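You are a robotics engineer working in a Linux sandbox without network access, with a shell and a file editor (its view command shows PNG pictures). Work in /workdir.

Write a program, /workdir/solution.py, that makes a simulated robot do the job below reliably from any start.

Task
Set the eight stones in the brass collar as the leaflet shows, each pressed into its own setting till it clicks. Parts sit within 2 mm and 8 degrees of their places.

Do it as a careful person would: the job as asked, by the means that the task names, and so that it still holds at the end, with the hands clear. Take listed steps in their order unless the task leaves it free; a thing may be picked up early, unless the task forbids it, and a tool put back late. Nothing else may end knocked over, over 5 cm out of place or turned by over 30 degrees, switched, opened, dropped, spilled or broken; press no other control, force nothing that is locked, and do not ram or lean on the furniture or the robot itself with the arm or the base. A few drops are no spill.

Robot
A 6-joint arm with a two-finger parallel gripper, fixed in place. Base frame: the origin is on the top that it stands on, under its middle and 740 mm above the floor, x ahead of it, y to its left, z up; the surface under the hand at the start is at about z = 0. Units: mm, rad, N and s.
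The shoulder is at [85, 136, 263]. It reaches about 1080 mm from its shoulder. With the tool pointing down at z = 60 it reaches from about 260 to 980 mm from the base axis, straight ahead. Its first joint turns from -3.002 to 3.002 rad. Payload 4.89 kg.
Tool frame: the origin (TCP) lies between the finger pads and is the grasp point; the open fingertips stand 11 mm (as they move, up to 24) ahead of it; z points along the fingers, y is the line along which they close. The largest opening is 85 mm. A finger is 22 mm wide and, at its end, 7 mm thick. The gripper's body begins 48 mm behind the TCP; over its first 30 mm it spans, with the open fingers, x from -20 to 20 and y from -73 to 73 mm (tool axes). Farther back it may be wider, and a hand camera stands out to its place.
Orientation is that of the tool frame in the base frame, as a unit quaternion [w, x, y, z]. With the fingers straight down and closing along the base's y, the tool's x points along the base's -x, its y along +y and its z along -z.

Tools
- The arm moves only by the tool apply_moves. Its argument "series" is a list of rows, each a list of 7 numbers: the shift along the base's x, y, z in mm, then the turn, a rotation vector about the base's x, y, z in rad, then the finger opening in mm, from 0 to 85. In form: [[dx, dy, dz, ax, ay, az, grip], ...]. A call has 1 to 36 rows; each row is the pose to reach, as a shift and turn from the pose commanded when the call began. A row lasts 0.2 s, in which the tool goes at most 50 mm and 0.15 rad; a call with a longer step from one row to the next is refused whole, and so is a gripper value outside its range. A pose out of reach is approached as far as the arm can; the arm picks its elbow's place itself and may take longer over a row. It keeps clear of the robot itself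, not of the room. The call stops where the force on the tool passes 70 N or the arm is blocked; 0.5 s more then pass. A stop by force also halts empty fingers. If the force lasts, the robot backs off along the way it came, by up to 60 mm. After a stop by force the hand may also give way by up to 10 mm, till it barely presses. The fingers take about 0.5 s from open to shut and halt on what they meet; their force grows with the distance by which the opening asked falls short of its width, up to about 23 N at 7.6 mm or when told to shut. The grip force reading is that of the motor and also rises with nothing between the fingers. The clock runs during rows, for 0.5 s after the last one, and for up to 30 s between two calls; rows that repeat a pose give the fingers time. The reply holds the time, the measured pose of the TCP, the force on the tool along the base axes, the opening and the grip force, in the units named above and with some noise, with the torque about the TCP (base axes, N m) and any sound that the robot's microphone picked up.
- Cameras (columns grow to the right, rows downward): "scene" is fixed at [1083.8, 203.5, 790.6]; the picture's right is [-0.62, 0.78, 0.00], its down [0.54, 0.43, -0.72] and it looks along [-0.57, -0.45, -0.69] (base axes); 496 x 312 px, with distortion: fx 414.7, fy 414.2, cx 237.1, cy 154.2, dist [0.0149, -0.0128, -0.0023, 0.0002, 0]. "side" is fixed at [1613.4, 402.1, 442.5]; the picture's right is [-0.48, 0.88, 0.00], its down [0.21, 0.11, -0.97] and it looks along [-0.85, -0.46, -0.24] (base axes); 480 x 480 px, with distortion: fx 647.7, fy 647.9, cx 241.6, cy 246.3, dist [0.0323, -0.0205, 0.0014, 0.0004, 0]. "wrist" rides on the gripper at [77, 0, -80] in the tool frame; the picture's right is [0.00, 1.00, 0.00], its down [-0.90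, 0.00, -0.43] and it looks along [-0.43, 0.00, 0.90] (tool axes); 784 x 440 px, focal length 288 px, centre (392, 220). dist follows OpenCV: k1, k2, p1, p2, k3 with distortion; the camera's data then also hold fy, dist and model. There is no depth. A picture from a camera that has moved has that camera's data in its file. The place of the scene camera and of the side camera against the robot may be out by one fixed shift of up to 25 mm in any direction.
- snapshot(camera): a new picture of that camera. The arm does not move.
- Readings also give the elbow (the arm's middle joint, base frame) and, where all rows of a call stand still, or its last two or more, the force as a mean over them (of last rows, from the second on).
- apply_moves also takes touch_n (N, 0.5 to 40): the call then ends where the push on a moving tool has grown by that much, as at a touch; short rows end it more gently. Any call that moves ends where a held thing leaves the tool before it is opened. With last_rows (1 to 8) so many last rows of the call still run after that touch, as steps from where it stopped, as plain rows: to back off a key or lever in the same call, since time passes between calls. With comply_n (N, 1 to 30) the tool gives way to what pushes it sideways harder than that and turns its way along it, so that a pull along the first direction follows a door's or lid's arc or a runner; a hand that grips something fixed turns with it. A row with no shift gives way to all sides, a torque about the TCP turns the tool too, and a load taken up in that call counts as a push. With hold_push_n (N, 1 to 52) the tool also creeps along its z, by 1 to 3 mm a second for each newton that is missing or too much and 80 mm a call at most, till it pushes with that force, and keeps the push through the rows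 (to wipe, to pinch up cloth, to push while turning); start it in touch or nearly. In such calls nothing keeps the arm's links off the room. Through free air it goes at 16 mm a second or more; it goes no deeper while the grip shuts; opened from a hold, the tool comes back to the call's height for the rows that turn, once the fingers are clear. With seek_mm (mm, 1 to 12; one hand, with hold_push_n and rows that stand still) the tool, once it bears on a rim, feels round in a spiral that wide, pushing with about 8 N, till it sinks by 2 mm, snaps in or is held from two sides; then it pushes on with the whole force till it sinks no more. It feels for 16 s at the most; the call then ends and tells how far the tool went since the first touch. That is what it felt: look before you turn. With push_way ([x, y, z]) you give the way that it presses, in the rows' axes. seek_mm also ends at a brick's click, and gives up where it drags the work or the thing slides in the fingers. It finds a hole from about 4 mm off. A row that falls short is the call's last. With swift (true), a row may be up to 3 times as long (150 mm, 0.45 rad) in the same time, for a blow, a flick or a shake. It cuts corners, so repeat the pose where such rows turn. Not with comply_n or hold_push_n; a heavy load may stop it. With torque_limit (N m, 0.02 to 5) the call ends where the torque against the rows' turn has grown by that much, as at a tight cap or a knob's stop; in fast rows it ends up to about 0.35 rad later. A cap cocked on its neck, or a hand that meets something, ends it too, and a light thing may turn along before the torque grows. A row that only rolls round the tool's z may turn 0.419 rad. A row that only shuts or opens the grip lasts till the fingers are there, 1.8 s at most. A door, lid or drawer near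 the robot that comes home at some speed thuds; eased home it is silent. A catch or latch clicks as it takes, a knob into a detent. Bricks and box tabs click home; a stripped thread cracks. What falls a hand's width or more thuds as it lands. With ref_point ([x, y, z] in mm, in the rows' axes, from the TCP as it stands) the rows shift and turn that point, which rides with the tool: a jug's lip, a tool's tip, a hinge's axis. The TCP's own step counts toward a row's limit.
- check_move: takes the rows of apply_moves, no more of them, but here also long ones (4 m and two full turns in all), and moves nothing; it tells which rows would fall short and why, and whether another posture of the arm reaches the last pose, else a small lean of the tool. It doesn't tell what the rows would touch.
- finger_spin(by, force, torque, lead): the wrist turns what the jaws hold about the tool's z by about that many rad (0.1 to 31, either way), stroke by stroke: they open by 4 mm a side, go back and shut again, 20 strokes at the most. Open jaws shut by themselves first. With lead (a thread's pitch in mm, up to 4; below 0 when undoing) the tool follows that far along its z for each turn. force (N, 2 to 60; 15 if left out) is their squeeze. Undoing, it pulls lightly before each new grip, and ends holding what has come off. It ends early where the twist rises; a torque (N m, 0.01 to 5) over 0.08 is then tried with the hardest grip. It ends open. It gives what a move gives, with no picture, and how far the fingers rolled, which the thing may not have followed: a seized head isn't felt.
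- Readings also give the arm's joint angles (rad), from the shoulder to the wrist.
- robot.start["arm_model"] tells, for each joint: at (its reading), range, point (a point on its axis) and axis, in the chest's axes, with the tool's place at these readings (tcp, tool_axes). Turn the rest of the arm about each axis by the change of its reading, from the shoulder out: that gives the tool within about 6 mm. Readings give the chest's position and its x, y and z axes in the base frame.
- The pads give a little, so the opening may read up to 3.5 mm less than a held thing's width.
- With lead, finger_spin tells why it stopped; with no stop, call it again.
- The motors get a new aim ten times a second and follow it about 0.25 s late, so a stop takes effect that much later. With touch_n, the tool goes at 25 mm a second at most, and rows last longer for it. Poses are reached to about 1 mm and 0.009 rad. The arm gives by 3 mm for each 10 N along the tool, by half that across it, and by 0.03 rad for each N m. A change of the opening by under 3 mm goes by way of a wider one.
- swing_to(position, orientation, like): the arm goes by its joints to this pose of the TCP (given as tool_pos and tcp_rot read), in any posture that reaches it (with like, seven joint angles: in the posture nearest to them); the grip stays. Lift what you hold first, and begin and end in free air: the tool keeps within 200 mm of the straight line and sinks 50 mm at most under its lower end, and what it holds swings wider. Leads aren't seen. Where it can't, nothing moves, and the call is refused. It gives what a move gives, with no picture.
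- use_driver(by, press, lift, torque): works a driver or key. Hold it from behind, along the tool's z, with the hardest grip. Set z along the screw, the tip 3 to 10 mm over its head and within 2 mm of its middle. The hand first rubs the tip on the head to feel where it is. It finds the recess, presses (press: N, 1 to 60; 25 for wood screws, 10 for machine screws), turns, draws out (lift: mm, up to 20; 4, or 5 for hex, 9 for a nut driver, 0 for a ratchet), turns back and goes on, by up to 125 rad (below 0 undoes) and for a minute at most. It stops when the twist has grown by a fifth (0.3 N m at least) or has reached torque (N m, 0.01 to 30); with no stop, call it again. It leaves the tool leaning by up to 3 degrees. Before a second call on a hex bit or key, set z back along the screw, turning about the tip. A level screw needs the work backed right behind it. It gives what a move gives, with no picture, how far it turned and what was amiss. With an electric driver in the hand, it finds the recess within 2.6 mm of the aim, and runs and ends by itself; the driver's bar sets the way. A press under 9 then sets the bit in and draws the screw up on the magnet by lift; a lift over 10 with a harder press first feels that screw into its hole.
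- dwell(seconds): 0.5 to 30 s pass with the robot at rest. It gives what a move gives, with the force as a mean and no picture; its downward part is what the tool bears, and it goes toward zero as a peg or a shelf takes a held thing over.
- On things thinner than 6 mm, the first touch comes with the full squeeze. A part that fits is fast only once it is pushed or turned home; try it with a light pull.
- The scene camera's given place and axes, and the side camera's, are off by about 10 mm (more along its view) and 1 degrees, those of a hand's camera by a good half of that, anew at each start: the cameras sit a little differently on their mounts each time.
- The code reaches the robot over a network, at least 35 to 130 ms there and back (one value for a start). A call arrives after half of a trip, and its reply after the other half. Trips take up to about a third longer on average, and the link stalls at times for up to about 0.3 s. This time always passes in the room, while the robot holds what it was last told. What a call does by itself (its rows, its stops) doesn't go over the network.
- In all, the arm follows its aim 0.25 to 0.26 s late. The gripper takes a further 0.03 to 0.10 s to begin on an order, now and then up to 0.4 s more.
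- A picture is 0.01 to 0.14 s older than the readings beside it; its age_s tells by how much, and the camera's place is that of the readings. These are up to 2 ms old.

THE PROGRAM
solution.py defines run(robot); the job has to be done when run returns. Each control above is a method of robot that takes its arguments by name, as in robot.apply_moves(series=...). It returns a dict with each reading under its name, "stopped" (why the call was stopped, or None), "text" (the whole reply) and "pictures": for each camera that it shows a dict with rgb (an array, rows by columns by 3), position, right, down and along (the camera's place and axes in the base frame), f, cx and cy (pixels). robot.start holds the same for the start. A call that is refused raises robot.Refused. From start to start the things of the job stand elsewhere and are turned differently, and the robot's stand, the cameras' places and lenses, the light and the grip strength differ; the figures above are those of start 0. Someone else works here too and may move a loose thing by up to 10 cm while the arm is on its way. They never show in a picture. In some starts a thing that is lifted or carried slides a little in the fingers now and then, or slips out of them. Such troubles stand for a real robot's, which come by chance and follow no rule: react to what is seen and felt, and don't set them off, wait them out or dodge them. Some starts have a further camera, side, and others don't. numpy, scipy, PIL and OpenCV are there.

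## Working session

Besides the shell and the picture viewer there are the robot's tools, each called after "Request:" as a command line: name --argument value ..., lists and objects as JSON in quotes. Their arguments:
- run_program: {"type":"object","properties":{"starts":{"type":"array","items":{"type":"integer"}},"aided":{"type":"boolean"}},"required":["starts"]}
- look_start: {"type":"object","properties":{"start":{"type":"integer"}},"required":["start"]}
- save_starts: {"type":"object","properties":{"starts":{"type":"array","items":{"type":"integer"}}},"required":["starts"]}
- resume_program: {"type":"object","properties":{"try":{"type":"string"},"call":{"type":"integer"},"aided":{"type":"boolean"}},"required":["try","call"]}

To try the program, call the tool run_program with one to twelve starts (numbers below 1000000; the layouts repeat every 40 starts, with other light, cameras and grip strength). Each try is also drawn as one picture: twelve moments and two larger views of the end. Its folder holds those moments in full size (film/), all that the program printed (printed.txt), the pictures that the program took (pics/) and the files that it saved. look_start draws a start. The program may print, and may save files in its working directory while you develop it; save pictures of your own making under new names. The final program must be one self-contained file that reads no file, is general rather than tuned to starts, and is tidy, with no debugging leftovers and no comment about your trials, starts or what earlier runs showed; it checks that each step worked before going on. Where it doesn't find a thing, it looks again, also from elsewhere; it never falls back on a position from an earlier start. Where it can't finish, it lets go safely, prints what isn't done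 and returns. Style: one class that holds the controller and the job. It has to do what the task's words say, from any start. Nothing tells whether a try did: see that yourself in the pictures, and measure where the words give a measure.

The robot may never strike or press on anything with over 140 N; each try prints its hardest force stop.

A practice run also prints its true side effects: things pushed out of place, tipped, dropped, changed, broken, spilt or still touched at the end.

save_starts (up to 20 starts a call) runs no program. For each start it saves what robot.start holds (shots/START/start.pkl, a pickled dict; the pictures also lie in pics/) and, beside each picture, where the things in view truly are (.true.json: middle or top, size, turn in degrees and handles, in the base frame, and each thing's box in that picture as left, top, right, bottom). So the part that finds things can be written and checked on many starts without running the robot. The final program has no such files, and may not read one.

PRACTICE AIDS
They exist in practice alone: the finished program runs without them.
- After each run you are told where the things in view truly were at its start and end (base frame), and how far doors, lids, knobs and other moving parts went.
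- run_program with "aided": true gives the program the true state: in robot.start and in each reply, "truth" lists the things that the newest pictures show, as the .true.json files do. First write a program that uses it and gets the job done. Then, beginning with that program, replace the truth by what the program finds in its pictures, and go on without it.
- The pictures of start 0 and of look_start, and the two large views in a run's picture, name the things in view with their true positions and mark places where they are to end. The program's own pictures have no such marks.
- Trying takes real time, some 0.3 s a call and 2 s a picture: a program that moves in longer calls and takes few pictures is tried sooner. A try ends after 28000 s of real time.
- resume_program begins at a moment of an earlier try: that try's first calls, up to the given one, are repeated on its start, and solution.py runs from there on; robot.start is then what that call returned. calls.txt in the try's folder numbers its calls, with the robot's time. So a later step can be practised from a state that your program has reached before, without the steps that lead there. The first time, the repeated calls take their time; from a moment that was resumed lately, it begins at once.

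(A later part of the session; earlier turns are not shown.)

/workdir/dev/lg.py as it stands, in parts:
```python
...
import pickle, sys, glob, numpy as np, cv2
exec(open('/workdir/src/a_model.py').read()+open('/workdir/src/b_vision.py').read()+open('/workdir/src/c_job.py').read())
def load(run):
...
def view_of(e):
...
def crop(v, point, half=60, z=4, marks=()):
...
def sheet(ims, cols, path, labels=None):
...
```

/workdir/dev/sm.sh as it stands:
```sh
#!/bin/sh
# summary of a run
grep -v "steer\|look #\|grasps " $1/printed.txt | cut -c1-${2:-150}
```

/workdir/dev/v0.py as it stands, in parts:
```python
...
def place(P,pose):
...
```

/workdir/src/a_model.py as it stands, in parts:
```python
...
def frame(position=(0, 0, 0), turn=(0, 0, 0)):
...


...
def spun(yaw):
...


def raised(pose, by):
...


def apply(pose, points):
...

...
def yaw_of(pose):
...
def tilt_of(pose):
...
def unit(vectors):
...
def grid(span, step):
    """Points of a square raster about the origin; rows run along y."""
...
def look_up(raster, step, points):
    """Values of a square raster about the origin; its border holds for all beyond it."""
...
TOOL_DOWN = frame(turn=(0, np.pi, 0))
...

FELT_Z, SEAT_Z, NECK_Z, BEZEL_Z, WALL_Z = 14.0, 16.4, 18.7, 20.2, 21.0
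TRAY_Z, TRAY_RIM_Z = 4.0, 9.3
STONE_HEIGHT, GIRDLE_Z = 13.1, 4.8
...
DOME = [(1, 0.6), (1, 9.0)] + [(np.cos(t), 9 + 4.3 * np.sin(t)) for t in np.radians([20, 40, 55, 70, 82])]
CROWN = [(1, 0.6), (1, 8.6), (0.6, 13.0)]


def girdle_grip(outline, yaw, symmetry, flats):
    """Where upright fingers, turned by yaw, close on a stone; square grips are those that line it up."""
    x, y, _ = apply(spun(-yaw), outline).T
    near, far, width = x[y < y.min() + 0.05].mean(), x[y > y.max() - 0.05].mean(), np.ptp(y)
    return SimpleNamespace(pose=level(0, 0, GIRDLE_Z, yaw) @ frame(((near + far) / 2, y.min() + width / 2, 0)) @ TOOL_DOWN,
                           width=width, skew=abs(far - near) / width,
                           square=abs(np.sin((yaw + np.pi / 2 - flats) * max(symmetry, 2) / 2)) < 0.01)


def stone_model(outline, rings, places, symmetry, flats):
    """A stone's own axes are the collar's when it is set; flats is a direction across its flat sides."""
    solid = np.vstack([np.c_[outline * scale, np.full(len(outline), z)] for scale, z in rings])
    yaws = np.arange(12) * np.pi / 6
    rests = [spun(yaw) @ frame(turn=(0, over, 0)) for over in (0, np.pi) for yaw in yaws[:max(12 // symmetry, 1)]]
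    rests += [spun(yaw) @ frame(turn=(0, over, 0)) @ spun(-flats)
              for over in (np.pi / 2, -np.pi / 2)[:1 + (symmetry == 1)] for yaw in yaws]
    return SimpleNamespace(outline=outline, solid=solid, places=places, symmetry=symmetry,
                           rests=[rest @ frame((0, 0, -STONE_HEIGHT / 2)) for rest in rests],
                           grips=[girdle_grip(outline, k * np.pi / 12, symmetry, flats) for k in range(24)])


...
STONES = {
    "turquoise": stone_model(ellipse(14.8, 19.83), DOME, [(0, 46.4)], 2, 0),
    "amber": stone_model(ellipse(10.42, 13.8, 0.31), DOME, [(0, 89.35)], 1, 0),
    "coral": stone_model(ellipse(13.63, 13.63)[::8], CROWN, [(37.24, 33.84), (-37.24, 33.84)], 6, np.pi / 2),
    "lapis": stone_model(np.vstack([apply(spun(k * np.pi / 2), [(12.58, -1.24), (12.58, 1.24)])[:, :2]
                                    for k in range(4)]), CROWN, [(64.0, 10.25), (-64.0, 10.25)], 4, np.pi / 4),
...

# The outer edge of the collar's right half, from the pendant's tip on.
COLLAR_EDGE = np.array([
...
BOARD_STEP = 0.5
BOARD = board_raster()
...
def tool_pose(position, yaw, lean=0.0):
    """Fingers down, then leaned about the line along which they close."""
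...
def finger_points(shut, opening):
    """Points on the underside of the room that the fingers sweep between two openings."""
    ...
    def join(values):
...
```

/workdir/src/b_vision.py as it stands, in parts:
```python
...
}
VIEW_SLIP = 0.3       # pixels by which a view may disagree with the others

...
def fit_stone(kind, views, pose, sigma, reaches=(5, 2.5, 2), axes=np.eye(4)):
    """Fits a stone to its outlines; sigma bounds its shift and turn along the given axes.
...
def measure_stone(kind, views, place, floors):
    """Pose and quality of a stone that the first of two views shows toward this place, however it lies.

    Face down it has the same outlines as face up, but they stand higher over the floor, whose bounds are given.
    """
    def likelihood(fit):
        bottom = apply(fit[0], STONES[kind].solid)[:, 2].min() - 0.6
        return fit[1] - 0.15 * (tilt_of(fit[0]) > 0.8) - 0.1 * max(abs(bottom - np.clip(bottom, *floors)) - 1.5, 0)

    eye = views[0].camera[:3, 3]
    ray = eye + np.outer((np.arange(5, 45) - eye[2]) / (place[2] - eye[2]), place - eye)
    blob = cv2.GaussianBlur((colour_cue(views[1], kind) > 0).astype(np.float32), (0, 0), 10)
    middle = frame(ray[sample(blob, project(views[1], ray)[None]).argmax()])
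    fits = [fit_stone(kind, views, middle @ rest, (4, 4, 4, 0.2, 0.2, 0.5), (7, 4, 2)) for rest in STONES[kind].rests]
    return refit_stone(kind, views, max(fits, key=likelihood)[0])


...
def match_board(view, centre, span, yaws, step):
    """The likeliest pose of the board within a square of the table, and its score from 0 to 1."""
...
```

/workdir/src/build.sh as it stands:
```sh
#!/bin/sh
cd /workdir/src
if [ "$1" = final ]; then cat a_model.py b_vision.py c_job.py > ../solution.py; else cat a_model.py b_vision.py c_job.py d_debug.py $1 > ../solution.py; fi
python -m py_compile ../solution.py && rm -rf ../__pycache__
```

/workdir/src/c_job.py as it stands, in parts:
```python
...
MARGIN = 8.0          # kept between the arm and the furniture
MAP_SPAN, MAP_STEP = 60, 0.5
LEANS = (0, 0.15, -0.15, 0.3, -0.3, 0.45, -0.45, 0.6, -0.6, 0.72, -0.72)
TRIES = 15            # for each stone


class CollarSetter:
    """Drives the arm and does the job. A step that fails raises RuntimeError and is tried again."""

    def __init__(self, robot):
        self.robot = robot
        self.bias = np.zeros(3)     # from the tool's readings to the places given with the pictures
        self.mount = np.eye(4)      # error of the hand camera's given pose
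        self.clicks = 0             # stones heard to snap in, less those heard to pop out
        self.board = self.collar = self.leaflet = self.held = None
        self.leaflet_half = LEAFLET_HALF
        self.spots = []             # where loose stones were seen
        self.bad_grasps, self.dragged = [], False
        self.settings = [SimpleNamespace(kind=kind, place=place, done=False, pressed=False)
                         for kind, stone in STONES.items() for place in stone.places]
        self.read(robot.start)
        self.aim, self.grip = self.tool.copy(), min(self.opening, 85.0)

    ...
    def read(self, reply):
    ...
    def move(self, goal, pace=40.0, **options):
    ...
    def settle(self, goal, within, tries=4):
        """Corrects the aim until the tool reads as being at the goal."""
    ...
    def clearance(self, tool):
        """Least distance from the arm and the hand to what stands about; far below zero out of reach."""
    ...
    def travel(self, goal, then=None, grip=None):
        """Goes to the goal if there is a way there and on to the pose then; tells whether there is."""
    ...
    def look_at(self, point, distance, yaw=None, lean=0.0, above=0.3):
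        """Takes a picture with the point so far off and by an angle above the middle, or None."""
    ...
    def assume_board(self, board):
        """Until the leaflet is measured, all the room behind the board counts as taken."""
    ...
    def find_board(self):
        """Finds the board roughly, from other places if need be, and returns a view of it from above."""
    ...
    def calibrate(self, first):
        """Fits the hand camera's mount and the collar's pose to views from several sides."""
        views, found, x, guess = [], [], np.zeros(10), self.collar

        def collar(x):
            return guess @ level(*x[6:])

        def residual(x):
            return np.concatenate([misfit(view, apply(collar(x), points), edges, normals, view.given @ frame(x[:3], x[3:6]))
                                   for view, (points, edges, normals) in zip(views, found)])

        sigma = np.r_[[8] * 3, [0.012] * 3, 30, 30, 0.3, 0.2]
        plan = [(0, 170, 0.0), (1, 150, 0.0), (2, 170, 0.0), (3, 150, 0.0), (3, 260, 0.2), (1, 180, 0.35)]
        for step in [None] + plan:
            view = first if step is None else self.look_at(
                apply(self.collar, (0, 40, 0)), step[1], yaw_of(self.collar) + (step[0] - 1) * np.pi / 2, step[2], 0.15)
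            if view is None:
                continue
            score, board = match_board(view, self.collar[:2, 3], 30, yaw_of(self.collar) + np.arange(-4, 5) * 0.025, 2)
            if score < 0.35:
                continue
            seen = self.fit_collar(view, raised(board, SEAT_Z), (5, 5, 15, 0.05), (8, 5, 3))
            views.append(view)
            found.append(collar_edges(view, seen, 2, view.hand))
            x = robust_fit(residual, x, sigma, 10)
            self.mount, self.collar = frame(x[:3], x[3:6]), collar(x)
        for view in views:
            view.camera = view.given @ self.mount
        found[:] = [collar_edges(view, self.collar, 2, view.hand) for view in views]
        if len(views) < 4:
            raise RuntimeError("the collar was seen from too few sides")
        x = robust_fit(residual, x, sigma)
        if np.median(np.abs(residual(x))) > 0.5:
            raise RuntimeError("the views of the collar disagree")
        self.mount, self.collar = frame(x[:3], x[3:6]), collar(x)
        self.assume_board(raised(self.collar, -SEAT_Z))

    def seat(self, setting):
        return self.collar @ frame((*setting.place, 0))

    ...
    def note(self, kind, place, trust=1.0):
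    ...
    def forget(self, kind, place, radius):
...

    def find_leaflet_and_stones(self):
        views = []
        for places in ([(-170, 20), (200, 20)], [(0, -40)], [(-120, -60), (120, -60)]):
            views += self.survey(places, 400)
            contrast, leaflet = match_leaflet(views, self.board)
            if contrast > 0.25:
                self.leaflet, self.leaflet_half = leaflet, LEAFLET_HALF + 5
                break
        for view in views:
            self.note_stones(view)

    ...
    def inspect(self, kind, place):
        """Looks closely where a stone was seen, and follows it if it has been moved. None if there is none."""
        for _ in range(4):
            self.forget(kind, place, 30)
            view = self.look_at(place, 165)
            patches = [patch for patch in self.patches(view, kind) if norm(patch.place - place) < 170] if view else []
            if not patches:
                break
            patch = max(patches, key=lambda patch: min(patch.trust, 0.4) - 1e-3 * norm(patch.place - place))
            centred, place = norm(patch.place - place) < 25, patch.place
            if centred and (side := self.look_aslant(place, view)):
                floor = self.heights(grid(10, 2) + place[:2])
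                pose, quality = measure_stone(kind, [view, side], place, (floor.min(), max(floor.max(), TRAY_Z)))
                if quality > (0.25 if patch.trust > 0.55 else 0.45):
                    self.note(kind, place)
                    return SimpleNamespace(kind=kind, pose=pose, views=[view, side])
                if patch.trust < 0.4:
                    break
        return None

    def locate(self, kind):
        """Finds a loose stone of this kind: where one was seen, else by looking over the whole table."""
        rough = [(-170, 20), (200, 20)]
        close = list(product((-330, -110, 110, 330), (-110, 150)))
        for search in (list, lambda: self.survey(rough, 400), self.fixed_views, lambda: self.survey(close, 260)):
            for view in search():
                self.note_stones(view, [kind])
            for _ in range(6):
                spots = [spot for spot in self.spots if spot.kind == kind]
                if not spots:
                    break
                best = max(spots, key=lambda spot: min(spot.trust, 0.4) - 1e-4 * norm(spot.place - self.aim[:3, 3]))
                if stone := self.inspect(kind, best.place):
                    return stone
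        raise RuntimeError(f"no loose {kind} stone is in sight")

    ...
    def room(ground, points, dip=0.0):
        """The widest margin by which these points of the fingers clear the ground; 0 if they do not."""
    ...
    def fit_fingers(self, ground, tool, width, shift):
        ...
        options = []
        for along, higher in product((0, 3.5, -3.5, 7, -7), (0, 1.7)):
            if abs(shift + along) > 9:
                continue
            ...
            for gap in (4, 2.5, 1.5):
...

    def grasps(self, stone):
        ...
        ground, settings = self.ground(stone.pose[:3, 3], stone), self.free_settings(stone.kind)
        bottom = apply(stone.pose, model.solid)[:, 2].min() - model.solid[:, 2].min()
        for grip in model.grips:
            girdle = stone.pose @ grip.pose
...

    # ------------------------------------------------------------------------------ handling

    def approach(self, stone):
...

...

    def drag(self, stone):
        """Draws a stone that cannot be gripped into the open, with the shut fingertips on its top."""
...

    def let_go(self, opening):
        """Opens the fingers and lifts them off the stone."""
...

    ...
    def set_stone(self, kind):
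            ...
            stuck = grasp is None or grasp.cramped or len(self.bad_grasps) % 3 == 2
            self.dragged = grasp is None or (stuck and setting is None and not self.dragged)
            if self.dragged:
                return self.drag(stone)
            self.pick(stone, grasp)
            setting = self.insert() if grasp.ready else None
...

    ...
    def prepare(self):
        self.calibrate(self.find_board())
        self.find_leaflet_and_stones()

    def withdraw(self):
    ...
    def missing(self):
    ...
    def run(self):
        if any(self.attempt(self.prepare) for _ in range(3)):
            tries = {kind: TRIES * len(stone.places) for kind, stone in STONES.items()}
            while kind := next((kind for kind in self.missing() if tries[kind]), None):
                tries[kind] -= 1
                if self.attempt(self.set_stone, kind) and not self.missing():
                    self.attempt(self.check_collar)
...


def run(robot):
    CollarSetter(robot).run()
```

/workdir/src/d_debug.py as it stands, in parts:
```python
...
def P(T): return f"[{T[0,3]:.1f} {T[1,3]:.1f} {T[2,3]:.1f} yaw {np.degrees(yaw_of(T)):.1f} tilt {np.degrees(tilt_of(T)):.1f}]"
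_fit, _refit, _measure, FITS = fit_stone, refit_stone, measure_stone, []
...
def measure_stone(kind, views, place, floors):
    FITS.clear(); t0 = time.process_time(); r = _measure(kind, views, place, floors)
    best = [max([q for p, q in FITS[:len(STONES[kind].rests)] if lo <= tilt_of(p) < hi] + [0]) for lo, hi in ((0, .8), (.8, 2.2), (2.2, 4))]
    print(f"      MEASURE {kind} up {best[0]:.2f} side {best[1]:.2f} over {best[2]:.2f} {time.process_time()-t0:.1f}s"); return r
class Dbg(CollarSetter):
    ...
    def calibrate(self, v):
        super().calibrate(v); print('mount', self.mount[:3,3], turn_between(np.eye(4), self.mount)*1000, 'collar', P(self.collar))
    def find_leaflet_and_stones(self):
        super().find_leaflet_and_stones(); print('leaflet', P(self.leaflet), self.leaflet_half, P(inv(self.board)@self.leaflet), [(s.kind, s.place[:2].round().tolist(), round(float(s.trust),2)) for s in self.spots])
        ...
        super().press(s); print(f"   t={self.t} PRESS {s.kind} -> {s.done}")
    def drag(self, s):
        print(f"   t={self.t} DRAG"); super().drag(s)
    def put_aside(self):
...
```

```bash
cd /workdir && sed -i 's/VIEW_SLIP = 0.3 /VIEW_SLIP = 0.6 /' src/b_vision.py && sh dev/sm.sh runs/013_start13 130 | sed -n 120,215p | grep -v "MEASURE\|collar" ; cat > dev/u5.py <<'EOF'
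exec(open('/workdir/dev/lg.py').read())
L=load('013_start13'); good=frame((-4.6,1.03,10),np.array([-0.56,-6.12,1.54])/1e3)
ims=[];lab=[]
for i,e in enumerate(L[:110]):
    if 'aslant' in e['caller'] and 'fit' in e and e['fit'][0]=='coral':
        vs=[view_of({**L[j],'mount':good}) for j in (i-1,i)]
        kind,pose=e['fit']; place=apply(pose,(0,0,6.5)); fl=0 if place[2]<16 else 18.7
        p,q=measure_stone(kind,vs,place,(fl,max(fl,4)))
        tr=[t for t in e['truth'] if 'coral' in t['name']]; t=min(tr,key=lambda t:norm(np.array(t['centre'])-place))
        z=apply(p,STONES[kind].solid)[:,2]
        print(i,e['t'],round(q,2),round(np.degrees(tilt_of(p))),apply(p,(0,0,6.5)).round(1),z.min().round(1),z.max().round(1),t['centre'],t['tilt'],t['foot_top_z'])
        if len(ims)<24: ims+= [crop(v,place,36,3) for v in vs]; lab+=[f"{i} {t['tilt']}",'']
sheet(ims,6,'dev/o.png',lab)
EOF
python dev/u5.py
```

```text
   t=401.6 ASIDE
   t=405.9 heard None stop stopped in row 4: the force on the tool changed by as much a z 50.5 F [-1.1, -0.6, -0.3] op 24.2
      aside lean 0
== t=408.6 coral clicks 3
      refit coral n=2 [501.5 -297.8 20.6 yaw 17.7 tilt 0.0] q 0.19  (free tilt 9.6 q 0.24)
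      refit coral n=2 [500.2 -297.8 22.3 yaw 52.6 tilt 0.0] q 0.24  (free tilt 4.8 q 0.22)
      refit coral n=2 [501.3 -297.8 20.8 yaw 27.9 tilt 0.0] q 0.20  (free tilt 4.4 q 0.11)
      refit coral n=2 [500.1 -298.0 22.5 yaw 56.3 tilt 0.0] q 0.33  (free tilt 2.8 q 0.21)
      refit coral n=3 [500.4 -297.7 21.7 yaw 59.0 tilt 0.0] q 0.21  (free tilt 0.5 q 0.18)
   t=429.9 PICK cost 0.1 ready True cramped False lean 0 tilt 0
   t=437.6 held [ 1.16 -0.   28.57] op 24.0 width 23.6
      HOLD coral True moved [-0.23  0.47 -0.  ] turn -0.3 q 0.69
      HOLD coral True moved [-0.03  0.01 -0.  ] turn -0.9 q 0.69
   t=460.2 ASIDE
   t=464.5 heard None stop stopped in row 4: the force on the tool changed by as much a z 49.9 F [0.6, 0.0, -0.2] op 24.0
      aside lean 0
== t=467.2 coral clicks 3
      refit coral n=2 [501.0 -297.3 20.9 yaw 13.1 tilt 0.0] q 0.23  (free tilt 1.9 q 0.21)
      refit coral n=2 [500.0 -298.2 21.5 yaw 2.4 tilt 0.0] q 0.27  (free tilt 2.8 q 0.21)
      refit coral n=3 [500.5 -297.3 21.3 yaw 1.1 tilt 0.0] q 0.17  (free tilt 1.1 q 0.17)
Trouble: the coral stone is no longer where it was
== t=479.8 coral clicks 3
      refit coral n=2 [500.0 -297.9 23.3 yaw 1.4 tilt 0.0] q 0.29  (free tilt 5.7 q 0.20)
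      refit coral n=3 [499.9 -297.3 21.9 yaw -0.1 tilt 0.0] q 0.26  (free tilt 2.8 q 0.23)
   t=487.2 PICK cost 0.1 ready True cramped False lean 0 tilt 0
   t=494.9 held [-0.14 -0.   28.23] op 23.9 width 23.6
      HOLD coral True moved [-0.15  0.67 -0.  ] turn -1.8 q 0.76
      HOLD coral True moved [-0.04  0.01 -0.  ] turn -0.3 q 0.75
   t=514.0 ASIDE
   t=518.3 heard None stop stopped in row 4: the force on the tool changed by as much a z 49.8 F [-0.4, 0.9, 0.8] op 23.9
      aside lean 0
== t=520.9 coral clicks 3
      refit coral n=2 [500.1 -297.3 31.5 yaw 175.9 tilt 177.6] q 0.31  (free tilt 177.6 q 0.31)
      refit coral n=3 [499.8 -297.8 32.5 yaw -178.9 tilt 177.7] q 0.23  (free tilt 177.7 q 0.23)
   t=533.9 PICK cost 39.0 ready False cramped False lean 41 tilt 178
   t=540.1 held [ 4.74  0.   15.76] op 24.0 width 23.6
   t=540.1 ASIDE
   t=551.8 heard None stop stopped in row 4: the force on the tool changed by as much a z 40.1 F [-0.7, -0.8, 0.2] op 24.0
      aside lean 69
== t=554.4 coral clicks 3
      refit coral n=2 [512.5 -287.2 20.0 yaw 41.6 tilt 0.0] q 0.23  (free tilt 0.6 q 0.23)
      refit coral n=2 [512.4 -287.1 20.4 yaw 41.8 tilt 0.0] q 0.22  (free tilt 1.4 q 0.20)
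      refit coral n=2 [512.3 -287.2 20.6 yaw 41.3 tilt 0.0] q 0.21  (free tilt 2.7 q 0.19)
      refit coral n=2 [511.6 -286.7 19.9 yaw 41.5 tilt 0.0] q 0.00  (free tilt 2.8 q 0.00)
      refit coral n=2 [483.6 -281.1 18.7 yaw -17.5 tilt 9.3] q 0.43  (free tilt 9.3 q 0.43)
      refit coral n=3 [482.3 -279.9 19.5 yaw -22.4 tilt 0.0] q 0.24  (free tilt 5.7 q 0.26)
   t=598.8 PICK cost 0.1 ready True cramped False lean 0 tilt 0
   t=607.0 held [ 0.14 -0.   28.27] op 24.1 width 23.6
      HOLD coral True moved [0.25 0.68 0.  ] turn -1.5 q 0.67
   t=618.6 heard snap stop  z 44.8 F [-1.0, 1.2, 4.0] op 24.1
== t=621.2 lapis clicks 4
      refit lapis n=2 [499.5 -58.3 -0.9 yaw -22.0 tilt 0.0] q 0.34  (free tilt 4.1 q 0.30)
      refit lapis n=3 [500.2 -57.9 -0.3 yaw -21.9 tilt 0.0] q 0.43  (free tilt 2.7 q 0.38)
   t=631.4 PICK cost 0.2 ready True cramped False lean 0 tilt 0
   t=638.8 held [ 0.15  0.   28.41] op 20.1 width 19.5
      HOLD lapis True moved [-0.41  0.95 -0.  ] turn -0.8 q 0.69
   t=662.3 heard snap stop  z 53.5 F [0.5, -0.5, 1.4] op 0.0
   t=663.5 PRESS lapis -> True
== t=663.5 lapis clicks 5
      refit lapis n=2 [174.2 -91.9 0.1 yaw -23.7 tilt 8.2] q 0.64  (free tilt 8.2 q 0.64)
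      refit lapis n=3 [174.2 -91.9 -0.5 yaw -23.4 tilt 11.7] q 0.27  (free tilt 11.7 q 0.27)
   t=687.7 DRAG
   t=693.4 heard None stop stopped in row 8: the force on the tool changed by as much a z 38.1 F [0.3, 0.9, 0.6] op 0.0
== t=697.0 lapis clicks 5
      refit lapis n=2 [174.6 -92.3 -0.1 yaw 66.4 tilt 0.0] q 0.69  (free tilt 3.3 q 0.92)
      refit lapis n=3 [174.5 -91.5 -1.0 yaw 68.0 tilt 0.0] q 0.41  (free tilt 3.1 q 0.46)
   t=712.8 PICK cost 19.3 ready False cramped False lean 34 tilt 0
   t=718.1 held [11.59 -0.   27.11] op 24.9 width 24.9
   t=718.1 ASIDE
   t=724.8 heard None stop stopped in row 6: the force on the tool changed by as much a z 46.9 F [0.3, 0.1, 0.9] op 24.9
      aside lean 34
== t=727.4 lapis clicks 5
      refit lapis n=2 [502.1 -297.0 20.8 yaw 65.4 tilt 0.0] q 0.38  (free tilt 2.7 q 0.36)
29 169.5 0.87 0 [ 631.  -301.3    7.2] 1.3 13.7 [632.0, -301.0, 7.0] 0 [0.0, 13.0]
32 189.3 0.83 179 [ 599.9 -286.5   25.6] 18.9 31.8 [601.0, -287.0, 28.0] 0 [22.0, 35.0]
34 194.1 0.9 179 [ 600.3 -286.8   24.8] 18.2 30.9 [601.0, -287.0, 28.0] 0 [22.0, 35.0]
38 211.3 0.84 0 [ 600.8 -286.6   28.7] 22.8 35.2 [601.0, -287.0, 28.0] 0 [22.0, 35.0]
42 243.8 0.89 0 [ 336.4 -361.7    7.2] 1.3 13.7 [336.0, -362.0, 7.0] 0 [0.0, 13.0]
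47 270.7 0.87 25 [ 432.1 -319.    26.1] 15.7 35.1 [434.0, -319.0, 23.0] 154 [9.0, 37.0]
50 293.7 0.58 0 [ 501.9 -296.2   28.8] 22.9 35.3 [502.0, -296.0, 26.0] 180 [19.0, 32.0]
52 298.5 0.72 178 [ 501.4 -296.2   25.5] 18.8 31.8 [502.0, -296.0, 26.0] 180 [19.0, 32.0]
57 340.3 0.8 178 [ 500.9 -298.2   25.2] 18.4 31.6 [501.0, -298.0, 26.0] 180 [19.0, 32.0]
59 345.0 0.71 180 [ 500.6 -297.9   25.4] 18.9 31.4 [501.0, -298.0, 26.0] 180 [19.0, 32.0]
63 362.5 0.76 180 [ 500.6 -297.9   25.4] 18.9 31.4 [501.0, -298.0, 26.0] 180 [19.0, 32.0]
65 367.2 0.68 0 [ 501.  -298.1   28.5] 22.6 35.0 [501.0, -298.0, 26.0] 180 [19.0, 32.0]
67 372.0 0.77 178 [ 500.7 -298.    25.6] 18.8 31.9 [501.0, -298.0, 26.0] 180 [19.0, 32.0]
72 412.8 0.74 0 [ 500.5 -298.2   28.7] 22.8 35.2 [501.0, -298.0, 26.0] 180 [19.0, 32.0]
74 417.5 0.73 178 [ 500.3 -298.2   25.2] 18.5 31.6 [501.0, -298.0, 26.0] 180 [19.0, 32.0]
76 422.2 0.72 179 [ 500.2 -298.2   25.1] 18.5 31.3 [501.0, -298.0, 26.0] 180 [19.0, 32.0]
78 427.0 0.78 178 [ 500.1 -298.2   25.4] 18.7 31.7 [501.0, -298.0, 26.0] 180 [19.0, 32.0]
83 471.4 0.73 0 [ 500.2 -297.7   28.5] 22.6 35.0 [500.0, -298.0, 26.0] 180 [19.0, 32.0]
85 476.2 0.71 180 [ 499.7 -297.6   25.7] 19.1 31.7 [500.0, -298.0, 26.0] 180 [19.0, 32.0]
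88 484.1 0.77 179 [ 499.9 -297.4   25.4] 18.8 31.5 [500.0, -298.0, 26.0] 180 [19.0, 32.0]
93 525.2 0.81 178 [ 500.6 -297.7   24.5] 17.7 31.0 [501.0, -298.0, 26.0] 180 [19.0, 32.0]
97 563.0 0.9 0 [ 512.  -287.1   26.4] 20.5 32.9 [512.0, -287.0, 26.0] 0 [19.0, 32.0]
99 567.9 0.91 0 [ 512.1 -286.8   26.2] 20.3 32.7 [512.0, -287.0, 26.0] 0 [19.0, 32.0]
101 572.8 0.9 0 [ 512.  -286.9   26.3] 20.4 32.8 [512.0, -287.0, 26.0] 0 [19.0, 32.0]
105 587.6 0.0 0 [ 512.2 -286.8   26.6] 20.7 33.1 [483.0, -280.0, 26.0] 0 [19.0, 32.0]
108 594.2 0.9 0 [ 482.5 -280.5   25.8] 19.9 32.3 [483.0, -280.0, 26.0] 0 [19.0, 32.0]
```

View /workdir/dev/o.png

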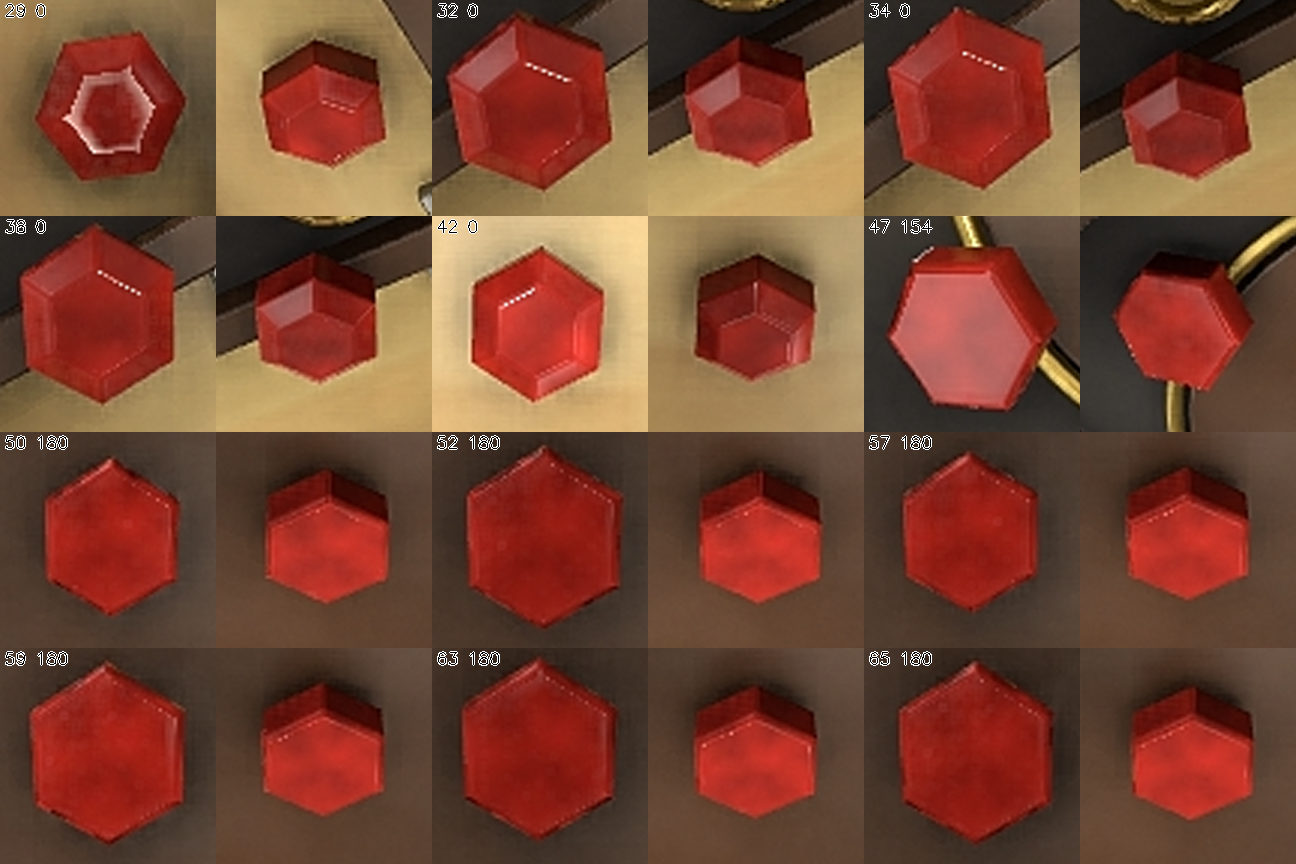

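```bash
cd /workdir && python - <<'EOF'
p='src/a_model.py'; s=open(p).read()
s=s.replace('''    rests = [spun(yaw) @ frame(turn=(0, over, 0)) for over in (0, np.pi) for yaw in yaws[:max(12 // symmetry, 1)]]
''','''    rests = [spun(yaw) for yaw in yaws[:max(12 // symmetry, 1)]]
''')
s=s.replace('''

def girdle_grip(''','''TURNED_OVER = frame((0, 0, 2 * GIRDLE_Z), (0, np.pi, 0))


def girdle_grip(''',1).replace("(0.6, 13.0)]TURNED","(0.6, 13.0)]\nTURNED")
s=s.replace('''# The outer edge of the collar's right half''','''
def underside(kind, pose):
    """Height of a stone's lowest point."""
    return min(apply(pose, STONES[kind].solid)[:, 2].min(), pose[2, 3])


# The outer edge of the collar's right half''')
open(p,'w').write(s)

p='src/b_vision.py'; s=open(p).read()
s=s.replace('''        bottom = apply(fit[0], STONES[kind].solid)[:, 2].min() - 0.6
        return fit[1] - 0.15 * (tilt_of(fit[0]) > 0.8) - 0.1 * max(abs(bottom - np.clip(bottom, *floors)) - 1.5, 0)
''','''        bottom = underside(kind, fit[0])
        afloat = abs(bottom - np.clip(bottom, *floors))
        return fit[1] - 0.15 * (tilt_of(fit[0]) > 0.8) - np.clip(0.2 * (afloat - 1), 0, 0.4)
''')
s=s.replace('''    fits = [fit_stone(kind, views, middle @ rest, (4, 4, 4, 0.2, 0.2, 0.5), (7, 4, 2)) for rest in STONES[kind].rests]
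''','''    sigma = (4, 4, 4, 0.2, 0.2, 0.5)
    fits = [fit_stone(kind, views, middle @ rest, sigma, (7, 4, 2)) for rest in STONES[kind].rests]
    upright, _ = max(fits, key=lambda fit: fit[1] - (tilt_of(fit[0]) > 0.8))
    fits.append(fit_stone(kind, views, upright @ TURNED_OVER, sigma, (2, 2)))
''')
open(p,'w').write(s)

p='src/c_job.py'; s=open(p).read()
old=s[s.index("        plan = [(0, 170, 0.0)"):s.index("            if view is None:\n                continue\n            score, board = match_board(view, self.collar")]
s=s.replace(old,'''        for step in [None] + CALIBRATION_VIEWS:
            view = first
            if step:
                aside, distance, quarters, lean, above = step
                view = self.look_at(apply(self.collar, (aside, 40, 0)), distance,
                                    yaw_of(self.collar) + (quarters - 1) * np.pi / 2, lean, above)
''')
s=s.replace('''        self.assume_board(raised(self.collar, -SEAT_Z))

''','''        self.assume_board(raised(self.collar, -SEAT_Z))
        return views

''')
s=s.replace('''"""Fits the hand camera's mount and the collar's pose to views from several sides."""''','''"""Fits the hand camera's mount and the collar's pose to views from several sides, and returns these."""''')
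s=s.replace('''TRIES = 15            # for each stone
''','''TRIES = 15            # for each stone

# Where along the collar to look, from how far, after how many quarter turns, with what lean and how far upward.
CALIBRATION_VIEWS = [(200, 385, 0, 0.3, 0.1), (-170, 385, 0, 0.3, 0.1), (-80, 180, 0, 0, 0.15), (80, 180, 0, 0, 0.15),
                     (0, 200, 0, 0.5, 0.15), (0, 200, 0, 0, -0.3), (0, 150, 1, 0, 0.15), (80, 180, 2, 0, 0.15),
                     (-80, 180, 2, 0, 0.15)]
''')
s=s.replace('''        if len(views) < 4:''','''        if len(views) < 6:''')
s=s.replace('''    def find_leaflet_and_stones(self):
        views = []
        for places in ([(-170, 20), (200, 20)], [(0, -40)], [(-120, -60), (120, -60)]):
''','''    def find_leaflet_and_stones(self, views):
        for places in ([], [(0, -40)], [(-120, -60), (120, -60)]):
''')
s=s.replace('''        self.calibrate(self.find_board())
        self.find_leaflet_and_stones()
''','''        views = self.calibrate(self.find_board())
        self.find_leaflet_and_stones([view for view in views if view.camera[2, 3] > 280])
''')
# inspect: another side after a poor measurement
s=s.replace('''        for _ in range(4):
            self.forget(kind, place, 30)
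            view = self.look_at(place, 165)
''','''        yaw = None
        for _ in range(4):
            self.forget(kind, place, 30)
            view = self.look_at(place, 165, yaw)
''')
s=s.replace('''                if quality > (0.25 if patch.trust > 0.55 else 0.45):''','''                if quality > (0.4 if patch.trust > 0.55 else 0.55) - 0.15 * (yaw is not None):''')
s=s.replace('''                if patch.trust < 0.4:
                    break
        return None
''','''                if patch.trust < 0.4:
                    break
                yaw = yaw_of(self.aim @ TOOL_DOWN) + 1
        return None
''')
s=s.replace('''        raise RuntimeError(f"no loose {kind} stone is in sight")''','''        self.tries[kind] -= TRIES // 2
        raise RuntimeError(f"no loose {kind} stone is in sight")''')
s=s.replace('''            tries = {kind: TRIES * len(stone.places) for kind, stone in STONES.items()}
            while kind := next((kind for kind in self.missing() if tries[kind]), None):
                tries[kind] -= 1
''','''            while kind := next((kind for kind in self.missing() if self.tries[kind] > 0), None):
                self.tries[kind] -= 1
''')
s=s.replace('''        self.bad_grasps, self.dragged = [], False
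''','''        self.bad_grasps, self.nudged = [], False
        self.tries = {kind: TRIES * len(stone.places) for kind, stone in STONES.items()}
''')
s=s.replace('''            self.dragged = grasp is None or (stuck and setting is None and not self.dragged)
            if self.dragged:
                return self.drag(stone)
''','''            self.nudged = grasp is None or (stuck and setting is None and not self.nudged)
            if self.nudged:
                return self.nudge(stone)
''')
old=s[s.index("    def drag(self, stone):"):s.index("    def let_go(self")]
s=s.replace(old,'''    def nudge(self, stone):
        """Pushes a stone that cannot be gripped into the open, with the shut fingertips."""
        for _, tool, way in sorted(self.pushes(stone), key=lambda push: push[0])[:40]:
            if self.travel(raised(tool, 18), tool, 0.0):
                break
        else:
            raise RuntimeError(f"the {stone.kind} stone is out of reach")
        self.settle(raised(tool, 18), (0.8, 0.8, 1.5))
        self.move(raised(self.aim, tool[2, 3] - self.tool[2, 3]), pace=4, touch_n=4)
        self.move(frame(PUSH * way) @ self.aim, pace=4, touch_n=4)
        self.note(stone.kind, stone.pose[:3, 3] + 0.8 * PUSH * way)
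        self.move(frame((0, 0, 18) - 3 * way) @ self.aim, pace=6)

''')
s=s.replace('''    # ------------------------------------------------------------------------------ handling
''','''    def pushes(self, stone):
        """Ways to push a stone toward free floor, as (cost, the tool's pose behind it, direction)."""
        solid, floor = apply(stone.pose, STONES[stone.kind].solid), underside(stone.kind, stone.pose)
        middle, options = np.r_[solid[:, :2].mean(0), floor], []
        ground = self.ground(middle, stone)
        free = cv2.distanceTransform((ground.maps[0.5] < floor + 1.5).astype(np.uint8), cv2.DIST_L2, 5) * MAP_STEP
        for bearing, quarters, lean, height in product(np.arange(24) * np.pi / 12, range(4), LEANS, (3.5, 7.5)):
            way = apply(spun(bearing), (1, 0, 0))
            tool = tool_pose((0, 0, 0), bearing + quarters * np.pi / 2, lean)
            fingers = apply(tool, finger_points(0, 0))
            tips = fingers[fingers[:, 2] < fingers[:, 2].min() + STONE_HEIGHT - height]
            behind = ((solid - middle) @ way).min() - ((tips - tips.mean(0)) @ way).max() - 2.5
            tool[:3, 3] = middle + behind * way - (*tips.mean(0)[:2], tips[:, 2].min() - height)
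            if (self.room(ground, fingers + tool[:3, 3])
                    and min(self.clearance(tool), self.clearance(frame(PUSH * way) @ tool)) >= MARGIN):
                ahead = look_up(free, MAP_STEP, np.outer((0.2, 0.6, 1), PUSH * way)).clip(0, 35).sum()
                homeward = way @ unit(self.board[:3, 3] - middle)
                options.append((height + 10 * abs(lean) + 3 * (quarters % 2 == 0) - ahead - 8 * homeward, tool, way))
        return options

    # ------------------------------------------------------------------------------ handling
''')
s=s.replace('''MAP_SPAN, MAP_STEP = 60, 0.5
''','''PUSH = 28.0           # by which a stone is pushed out of a tight place
MAP_SPAN, MAP_STEP = 60, 0.5
''')
s=s.replace('''        bottom = apply(stone.pose, model.solid)[:, 2].min() - model.solid[:, 2].min()
''','''        bottom = underside(stone.kind, stone.pose)
''')
s=s.replace("product((0, 3.5, -3.5, 7, -7), (0, 1.7)):","product((0, 3.5, -3.5, 7, -7), (0, 1.7, 3.3)):")
open(p,'w').write(s)

p='src/d_debug.py'; s=open(p).read()
s=s.replace("    best = [max([q for p, q in FITS[:len(STONES[kind].rests)]","    best = [max([q for p, q in FITS[:len(STONES[kind].rests)+1]")
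s=s.replace("super().calibrate(v); print(","r = super().calibrate(v); print(len(r), ").replace("'collar', P(self.collar))\n","'collar', P(self.collar)); return r\n")
s=s.replace("def find_leaflet_and_stones(self):\n        super().find_leaflet_and_stones();","def find_leaflet_and_stones(self, v):\n        super().find_leaflet_and_stones(v);")
s=s.replace('''    def drag(self, s):
        print(f"   t={self.t} DRAG"); super().drag(s)''','''    def nudge(self, s):
        print(f"   t={self.t} NUDGE"); super().nudge(s)''')
s=s.replace('''def run(robot):
    d = Dbg(robot)
''','''def run(robot):
    cm = robot.check_move
    def check_move(**k):
        r = cm(**k)
        if 'fall short' in r['text']: print('        CHECK', r['text'][:230].replace(chr(10), ' '))
        return r
    try: robot.check_move = check_move
    except Exception as e: print('no hook', e)
    d = Dbg(robot)
''')
open(p,'w').write(s)
EOF
sed -i 's/grep -v "steer\\|look #\\|grasps "/grep -v "steer\\|look #\\|grasps \\|CHECK"/' dev/sm.sh; cat dev/sm.sh
cat > dev/u4.py <<'EOF'
exec(open('/workdir/dev/lg.py').read())
np.set_printoptions(suppress=True, precision=2, linewidth=220)
import sys,time
for run_,m in (('013_start13',frame((-4.6,1.03,10),np.array([-0.56,-6.12,1.54])/1e3)),('013_start0',frame((2.18,0.43,-2.03),np.array([1.35,-1.7,-2.26])/1e3))):
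      L=load(run_)
      out=[];t0=time.time()
      for i,e in enumerate(L):
        if 'aslant' in e['caller'] and 'fit' in e:
            vs=[view_of({**L[j],'mount':m}) for j in (i-1,i)]
            kind,pose=e['fit']
            place=apply(pose,(0,0,6.5))
            fl=look_up(BOARD,BOARD_STEP,apply(inv(e['collar']),grid(10,2)+place[:2]))[...,0]
            p,q=measure_stone(kind,vs,place,(fl.min(),max(fl.max(),4)))
            t=min([t for t in e['truth'] if kind in t['name']],key=lambda t:norm(np.array(t['centre'])-place))
            out.append(f"{kind[0]}{q:.2f}{'' if tilt_of(p)<0.01 else '/%d'%np.degrees(tilt_of(p))}{'(%d)'%t['tilt'] if t['tilt'] else ''}")
      print(run_,' '.join(out), round(time.time()-t0))
EOF
python dev/u4.py; sh src/build.sh
```

```text
#!/bin/sh
# summary of a run
grep -v "steer\|look #\|grasps \|CHECK" $1/printed.txt | cut -c1-${2:-150}
013_start13 t0.92 t0.96 t0.93 t0.94 a0.88 a0.76 c0.87 c0.83/178 c0.90 c0.84 c0.89 c0.87/154(154) c0.73/175(180) c0.73/178(180) c0.80/177(180) c0.72/179(180) c0.77/179(180) c0.76/177(180) c0.78/177(180) c0.80/177(180) c0.73/177(180) c0.74/178(180) c0.78/178(180) c0.81/177(180) c0.73/179(180) c0.78/179(180) c0.79/177(180) c0.90 c0.91 c0.90 c0.00 c0.90 l0.86 l0.99 l0.82 l0.98 j0.94 j0.97 j0.89 j0.91 j0.89 11
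013_start0 t0.94 a0.73 a0.82 a0.74 a0.88 a0.93 c0.92 c0.81 l0.89 l0.86 l0.88 l0.91 l0.57/86(90) l0.77/85(90) l0.99 j0.89 j0.87 j0.91 j0.99 6
```

```bash
cd /workdir && sed -i 's/= 14.0, 16.4, 18.7, 20.2, 21.0/= 14.0, 16.4, 18.7, 20.2, 21.8/' src/a_model.py && python - <<'EOF'
p='src/d_debug.py'; s=open(p).read()
s=s.replace('''def run(robot):
    cm =''','''class Quiet:
    """keeps the tool's reply short: the details go to a file"""
    def __init__(self): self.f = open('detail.txt', 'w')
    def __call__(self, *a):
        text = ' '.join(str(x) for x in a); self.f.write(text + chr(10)); self.f.flush()
        if text.startswith(('Trouble', 'END', 'All eight', 'Not set')) and 'left the tool' not in text: _print(text[:110])
_print = print
def run(robot):
    global print
    print = Quiet()
    cm =''')
open(p,'w').write(s)
EOF
sed -i 's#\$1/printed.txt#$1/detail.txt#' dev/sm.sh; sh src/build.sh
```

```text
(no output)
```

Request:
run_program --starts '[13,0,31,30]' --aided true

```text
start 13: the program ran to its end; ended at 583 s after 591 calls; force stops 0; side effects: none; picture: runs/015_start13/film.png
truly, at the start (base frame, mm): oval turquoise stone middle [691.0, -39.0, 7.0], turned 68.0 degrees; teardrop amber stone middle [274.0, -254.0, 11.0], turned -3.0 degrees; six-sided coral stone middle [336.0, -362.0, 7.0], turned 57.0 degrees; six-sided coral stone middle [632.0, -301.0, 7.0], turned -171.0 degrees; square lapis stone middle [500.0, -59.0, 7.0], turned 66.0 degrees; square lapis stone middle [176.0, -92.0, 7.0], turned 155.0 degrees; round jade stone middle [691.0, -349.0, 7.0], turned 18.0 degrees; round jade stone middle [130.0, -310.0, 7.0], turned 9.0 degrees; brass collar middle [500.0, -252.0, 17.0], turned 180.0 degrees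; leaflet middle [464.0, -525.0, 133.0], turned 178.0 degrees; stone tray middle [760.0, -240.0, 5.0], turned -180.0 degrees; stone tray middle [249.0, -219.0, 5.0], turned 180.0 degrees
truly, at the end (base frame, mm): oval turquoise stone middle [501.0, -206.0, 23.0], turned -180.0 degrees; teardrop amber stone middle [501.0, -163.0, 23.0], turned -180.0 degrees; six-sided coral stone middle [538.0, -219.0, 23.0], turned -120.0 degrees; six-sided coral stone middle [463.0, -219.0, 23.0], turned 0.0 degrees; square lapis stone middle [437.0, -242.0, 23.0], turned 0.0 degrees; square lapis stone middle [565.0, -242.0, 23.0], turned -90.0 degrees; round jade stone middle [576.0, -271.0, 23.0], turned 14.0 degrees; round jade stone middle [425.0, -272.0, 23.0], turned -117.0 degrees; brass collar middle [501.0, -253.0, 17.0], turned -180.0 degrees; stone tray middle [249.0, -219.0, 5.0], turned 180.0 degrees; leaflet middle [464.0, -525.0, 133.0], turned 178.0 degrees; stone tray middle [760.0, -240.0, 5.0], turned -180.0 degrees
Trouble: the grip on the turquoise stone failed
Trouble: the grip on the turquoise stone failed
Trouble: the grip on the lapis stone failed
All eight stones are set.
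END t 582.8 clicks 8 looks 79

start 0: the program ran to its end; ended at 796 s after 829 calls; force stops 0; side effects: none; picture: runs/015_start0/film.png
truly, at the start (base frame, mm): oval turquoise stone middle [658.0, -93.0, 7.0], turned -54.0 degrees; teardrop amber stone middle [182.0, -47.0, 7.0], turned 96.0 degrees; six-sided coral stone middle [316.0, -388.0, 7.0], turned -125.0 degrees; six-sided coral stone middle [580.0, -393.0, 7.0], turned 49.0 degrees; square lapis stone middle [886.0, -267.0, 7.0], turned 119.0 degrees; square lapis stone middle [254.0, -439.0, 7.0], turned -51.0 degrees; round jade stone middle [595.0, -191.0, 7.0], turned -114.0 degrees; round jade stone middle [257.0, -114.0, 11.0], turned -144.0 degrees; stone tray middle [228.0, -162.0, 5.0], turned 159.0 degrees; brass collar middle [450.0, -302.0, 17.0], turned 180.0 degrees
truly, at the end (base frame, mm): oval turquoise stone middle [450.0, -256.0, 23.0], turned 1.0 degrees; teardrop amber stone middle [169.0, -48.0, 7.0], turned 99.0 degrees; six-sided coral stone middle [487.0, -269.0, 23.0], turned 59.0 degrees; six-sided coral stone middle [413.0, -269.0, 23.0], turned 60.0 degrees; square lapis stone middle [514.0, -292.0, 23.0], turned -89.0 degrees; square lapis stone middle [386.0, -293.0, 23.0], turned 90.0 degrees; round jade stone middle [375.0, -322.0, 23.0], turned 142.0 degrees; round jade stone middle [526.0, -321.0, 23.0], turned -84.0 degrees; brass collar middle [450.0, -303.0, 17.0], turned -180.0 degrees; stone tray middle [710.0, -290.0, 5.0], turned -180.0 degrees; leaflet middle [361.0, -603.0, 133.0], turned -175.0 degrees; stone tray middle [228.0, -162.0, 5.0], turned 159.0 degrees
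Trouble: the arm fell short of its aim
Trouble: the fingers met something beside the amber stone
Trouble: no loose amber stone is in sight
Trouble: no loose amber stone is in sight
Trouble: stopped in row 1: the arm was blocked (forearm on something outside)
Trouble while getting the hand free: stopped in row 3: the arm was blocked (forearm on something outside)
Trouble while getting the hand free: stopped in row 1: the arm was blocked (forearm on something outside)
Trouble while getting the hand free: stopped in row 2: the arm was blocked (forearm on something outside)
Trouble: stopped in row 3: the arm was blocked (forearm on something outside)
Trouble while getting the hand free: stopped in row 3: the arm was blocked (forearm on something outside)
Trouble while getting the hand free: stopped in row 1: the arm was blocked (forearm on something outside)
Trouble while getting the hand free: stopped in row 3: the arm was blocked (forearm on something outside)
Not set: amber
END t 796.4 clicks 7 looks 112

start 31: the program ran to its end; ended at 1344 s after 1322 calls; force stops 0; side effects: none; picture: runs/015_start31/film.png
truly, at the start (base frame, mm): oval turquoise stone middle [632.0, -196.0, 7.0], turned -52.0 degrees; teardrop amber stone middle [263.0, -216.0, 11.0], turned 135.0 degrees; six-sided coral stone middle [329.0, 62.0, 7.0], turned 73.0 degrees; six-sided coral stone middle [726.0, -132.0, 11.0], turned -180.0 degrees; square lapis stone middle [791.0, 91.0, 7.0], turned -110.0 degrees; square lapis stone middle [182.0, -36.0, 7.0], turned 84.0 degrees; round jade stone middle [788.0, -93.0, 11.0], turned 119.0 degrees; round jade stone middle [229.0, -77.0, 7.0], turned -75.0 degrees; brass collar middle [500.0, -152.0, 17.0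], turned 180.0 degrees; stone tray middle [205.0, -164.0, 5.0], turned -176.0 degrees
truly, at the end (base frame, mm): oval turquoise stone middle [499.0, -106.0, 23.0], turned 0.0 degrees; teardrop amber stone middle [499.0, -63.0, 23.0], turned -180.0 degrees; six-sided coral stone middle [462.0, -119.0, 23.0], turned 120.0 degrees; six-sided coral stone middle [537.0, -119.0, 23.0], turned 0.0 degrees; square lapis stone middle [435.0, -143.0, 23.0], turned 180.0 degrees; square lapis stone middle [484.0, -191.0, 26.0], turned 20.0 degrees; round jade stone middle [575.0, -172.0, 23.0], turned -18.0 degrees; round jade stone middle [424.0, -172.0, 23.0], turned -149.0 degrees; brass collar middle [499.0, -153.0, 17.0], turned 180.0 degrees; leaflet middle [417.0, -427.0, 133.0], turned 171.0 degrees; stone tray middle [205.0, -164.0, 5.0], turned -176.0 degrees; stone tray middle [787.0, -150.0, 5.0], turned -165.0 degrees
Trouble: the arm fell short of its aim
Trouble: the lapis stone is no longer where it was
Trouble: stopped in row 6: the arm was blocked (forearm on something outside)
Trouble while getting the hand free: stopped in row 6: the arm was blocked (forearm on something outside)
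Trouble while getting the hand free: stopped in row 5: the arm was blocked (forearm on something outside)
Trouble while getting the hand free: stopped in row 6: the arm was blocked (forearm on something outside)
Trouble: stopped in row 6: the arm was blocked (forearm on something outside)
Trouble while getting the hand free: stopped in row 6: the arm was blocked (forearm on something outside)
Not set: lapis
END t 1344.0 clicks 7 looks 163

start 30: the program ran to its end; ended at 1066 s after 1096 calls; force stops 0; side effects: none; picture: runs/015_start30/film.png
truly, at the start (base frame, mm): oval turquoise stone middle [503.0, -478.0, 7.0], turned -117.0 degrees; teardrop amber stone middle [357.0, -106.0, 7.0], turned -100.0 degrees; six-sided coral stone middle [479.0, 45.0, 7.0], turned 56.0 degrees; six-sided coral stone middle [510.0, -393.0, 7.0], turned 99.0 degrees; square lapis stone middle [551.0, -349.0, 9.0], turned -101.0 degrees; square lapis stone middle [284.0, -84.0, 11.0], turned 163.0 degrees; round jade stone middle [654.0, -254.0, 7.0], turned 126.0 degrees; round jade stone middle [314.0, -127.0, 7.0], turned 128.0 degrees; brass collar middle [458.0, -249.0, 17.0], turned 135.0 degrees; stone tray middle [251.0, -26.0, 5.0], turned 136.0 degrees
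truly, at the end (base frame, mm): oval turquoise stone middle [491.0, -217.0, 23.0], turned 134.0 degrees; teardrop amber stone middle [521.0, -186.0, 23.0], turned 136.0 degrees; six-sided coral stone middle [456.0, -199.0, 23.0], turned 76.0 degrees; six-sided coral stone middle [509.0, -252.0, 23.0], turned 14.0 degrees; square lapis stone middle [420.0, -197.0, 23.0], turned 135.0 degrees; square lapis stone middle [511.0, -288.0, 23.0], turned -134.0 degrees; round jade stone middle [392.0, -210.0, 23.0], turned 32.0 degrees; round jade stone middle [499.0, -316.0, 23.0], turned -3.0 degrees; brass collar middle [458.0, -250.0, 17.0], turned 135.0 degrees; stone tray middle [651.0, -424.0, 5.0], turned 135.0 degrees; leaflet middle [217.0, -434.0, 133.0], turned 136.0 degrees; stone tray middle [251.0, -26.0, 5.0], turned 136.0 degrees
Trouble: the grip on the lapis stone failed
Trouble: stopped in row 4: the arm was blocked (forearm on something outside)
Trouble while getting the hand free: stopped in row 4: the arm was blocked (forearm on something outside)
Trouble while getting the hand free: stopped in row 4: the arm was blocked (forearm on something outside)
Trouble while getting the hand free: stopped in row 5: the arm was blocked (forearm on something outside)
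Trouble: stopped in row 2: the arm was blocked (forearm on something outside)
Trouble while getting the hand free: stopped in row 3: the arm was blocked (forearm on something outside)
Trouble while getting the hand free: stopped in row 3: the arm was blocked (forearm on something outside)
Trouble while getting the hand free: stopped in row 3: the arm was blocked (forearm on something outside)
Trouble: stopped in row 3: the arm was blocked (forearm on something outside)
Trouble while getting the hand free: stopped in row 2: the arm was blocked (forearm on something outside)
Trouble while getting the hand free: stopped in row 3: the arm was blocked (forearm on something outside)
Trouble while getting the hand free: stopped in row 4: the arm was blocked (forearm on something outside)
solution.py:1269: RuntimeWarning: Mean of empty slice.
  shown = view and (colour_cue(view, setting.kind)[cover(view, [core])] > 0).mean() > 0.4
  ret = ret.dtype.type(ret / rcount)
All eight stones are set.
END t 1065.6 clicks 8 looks 129
```

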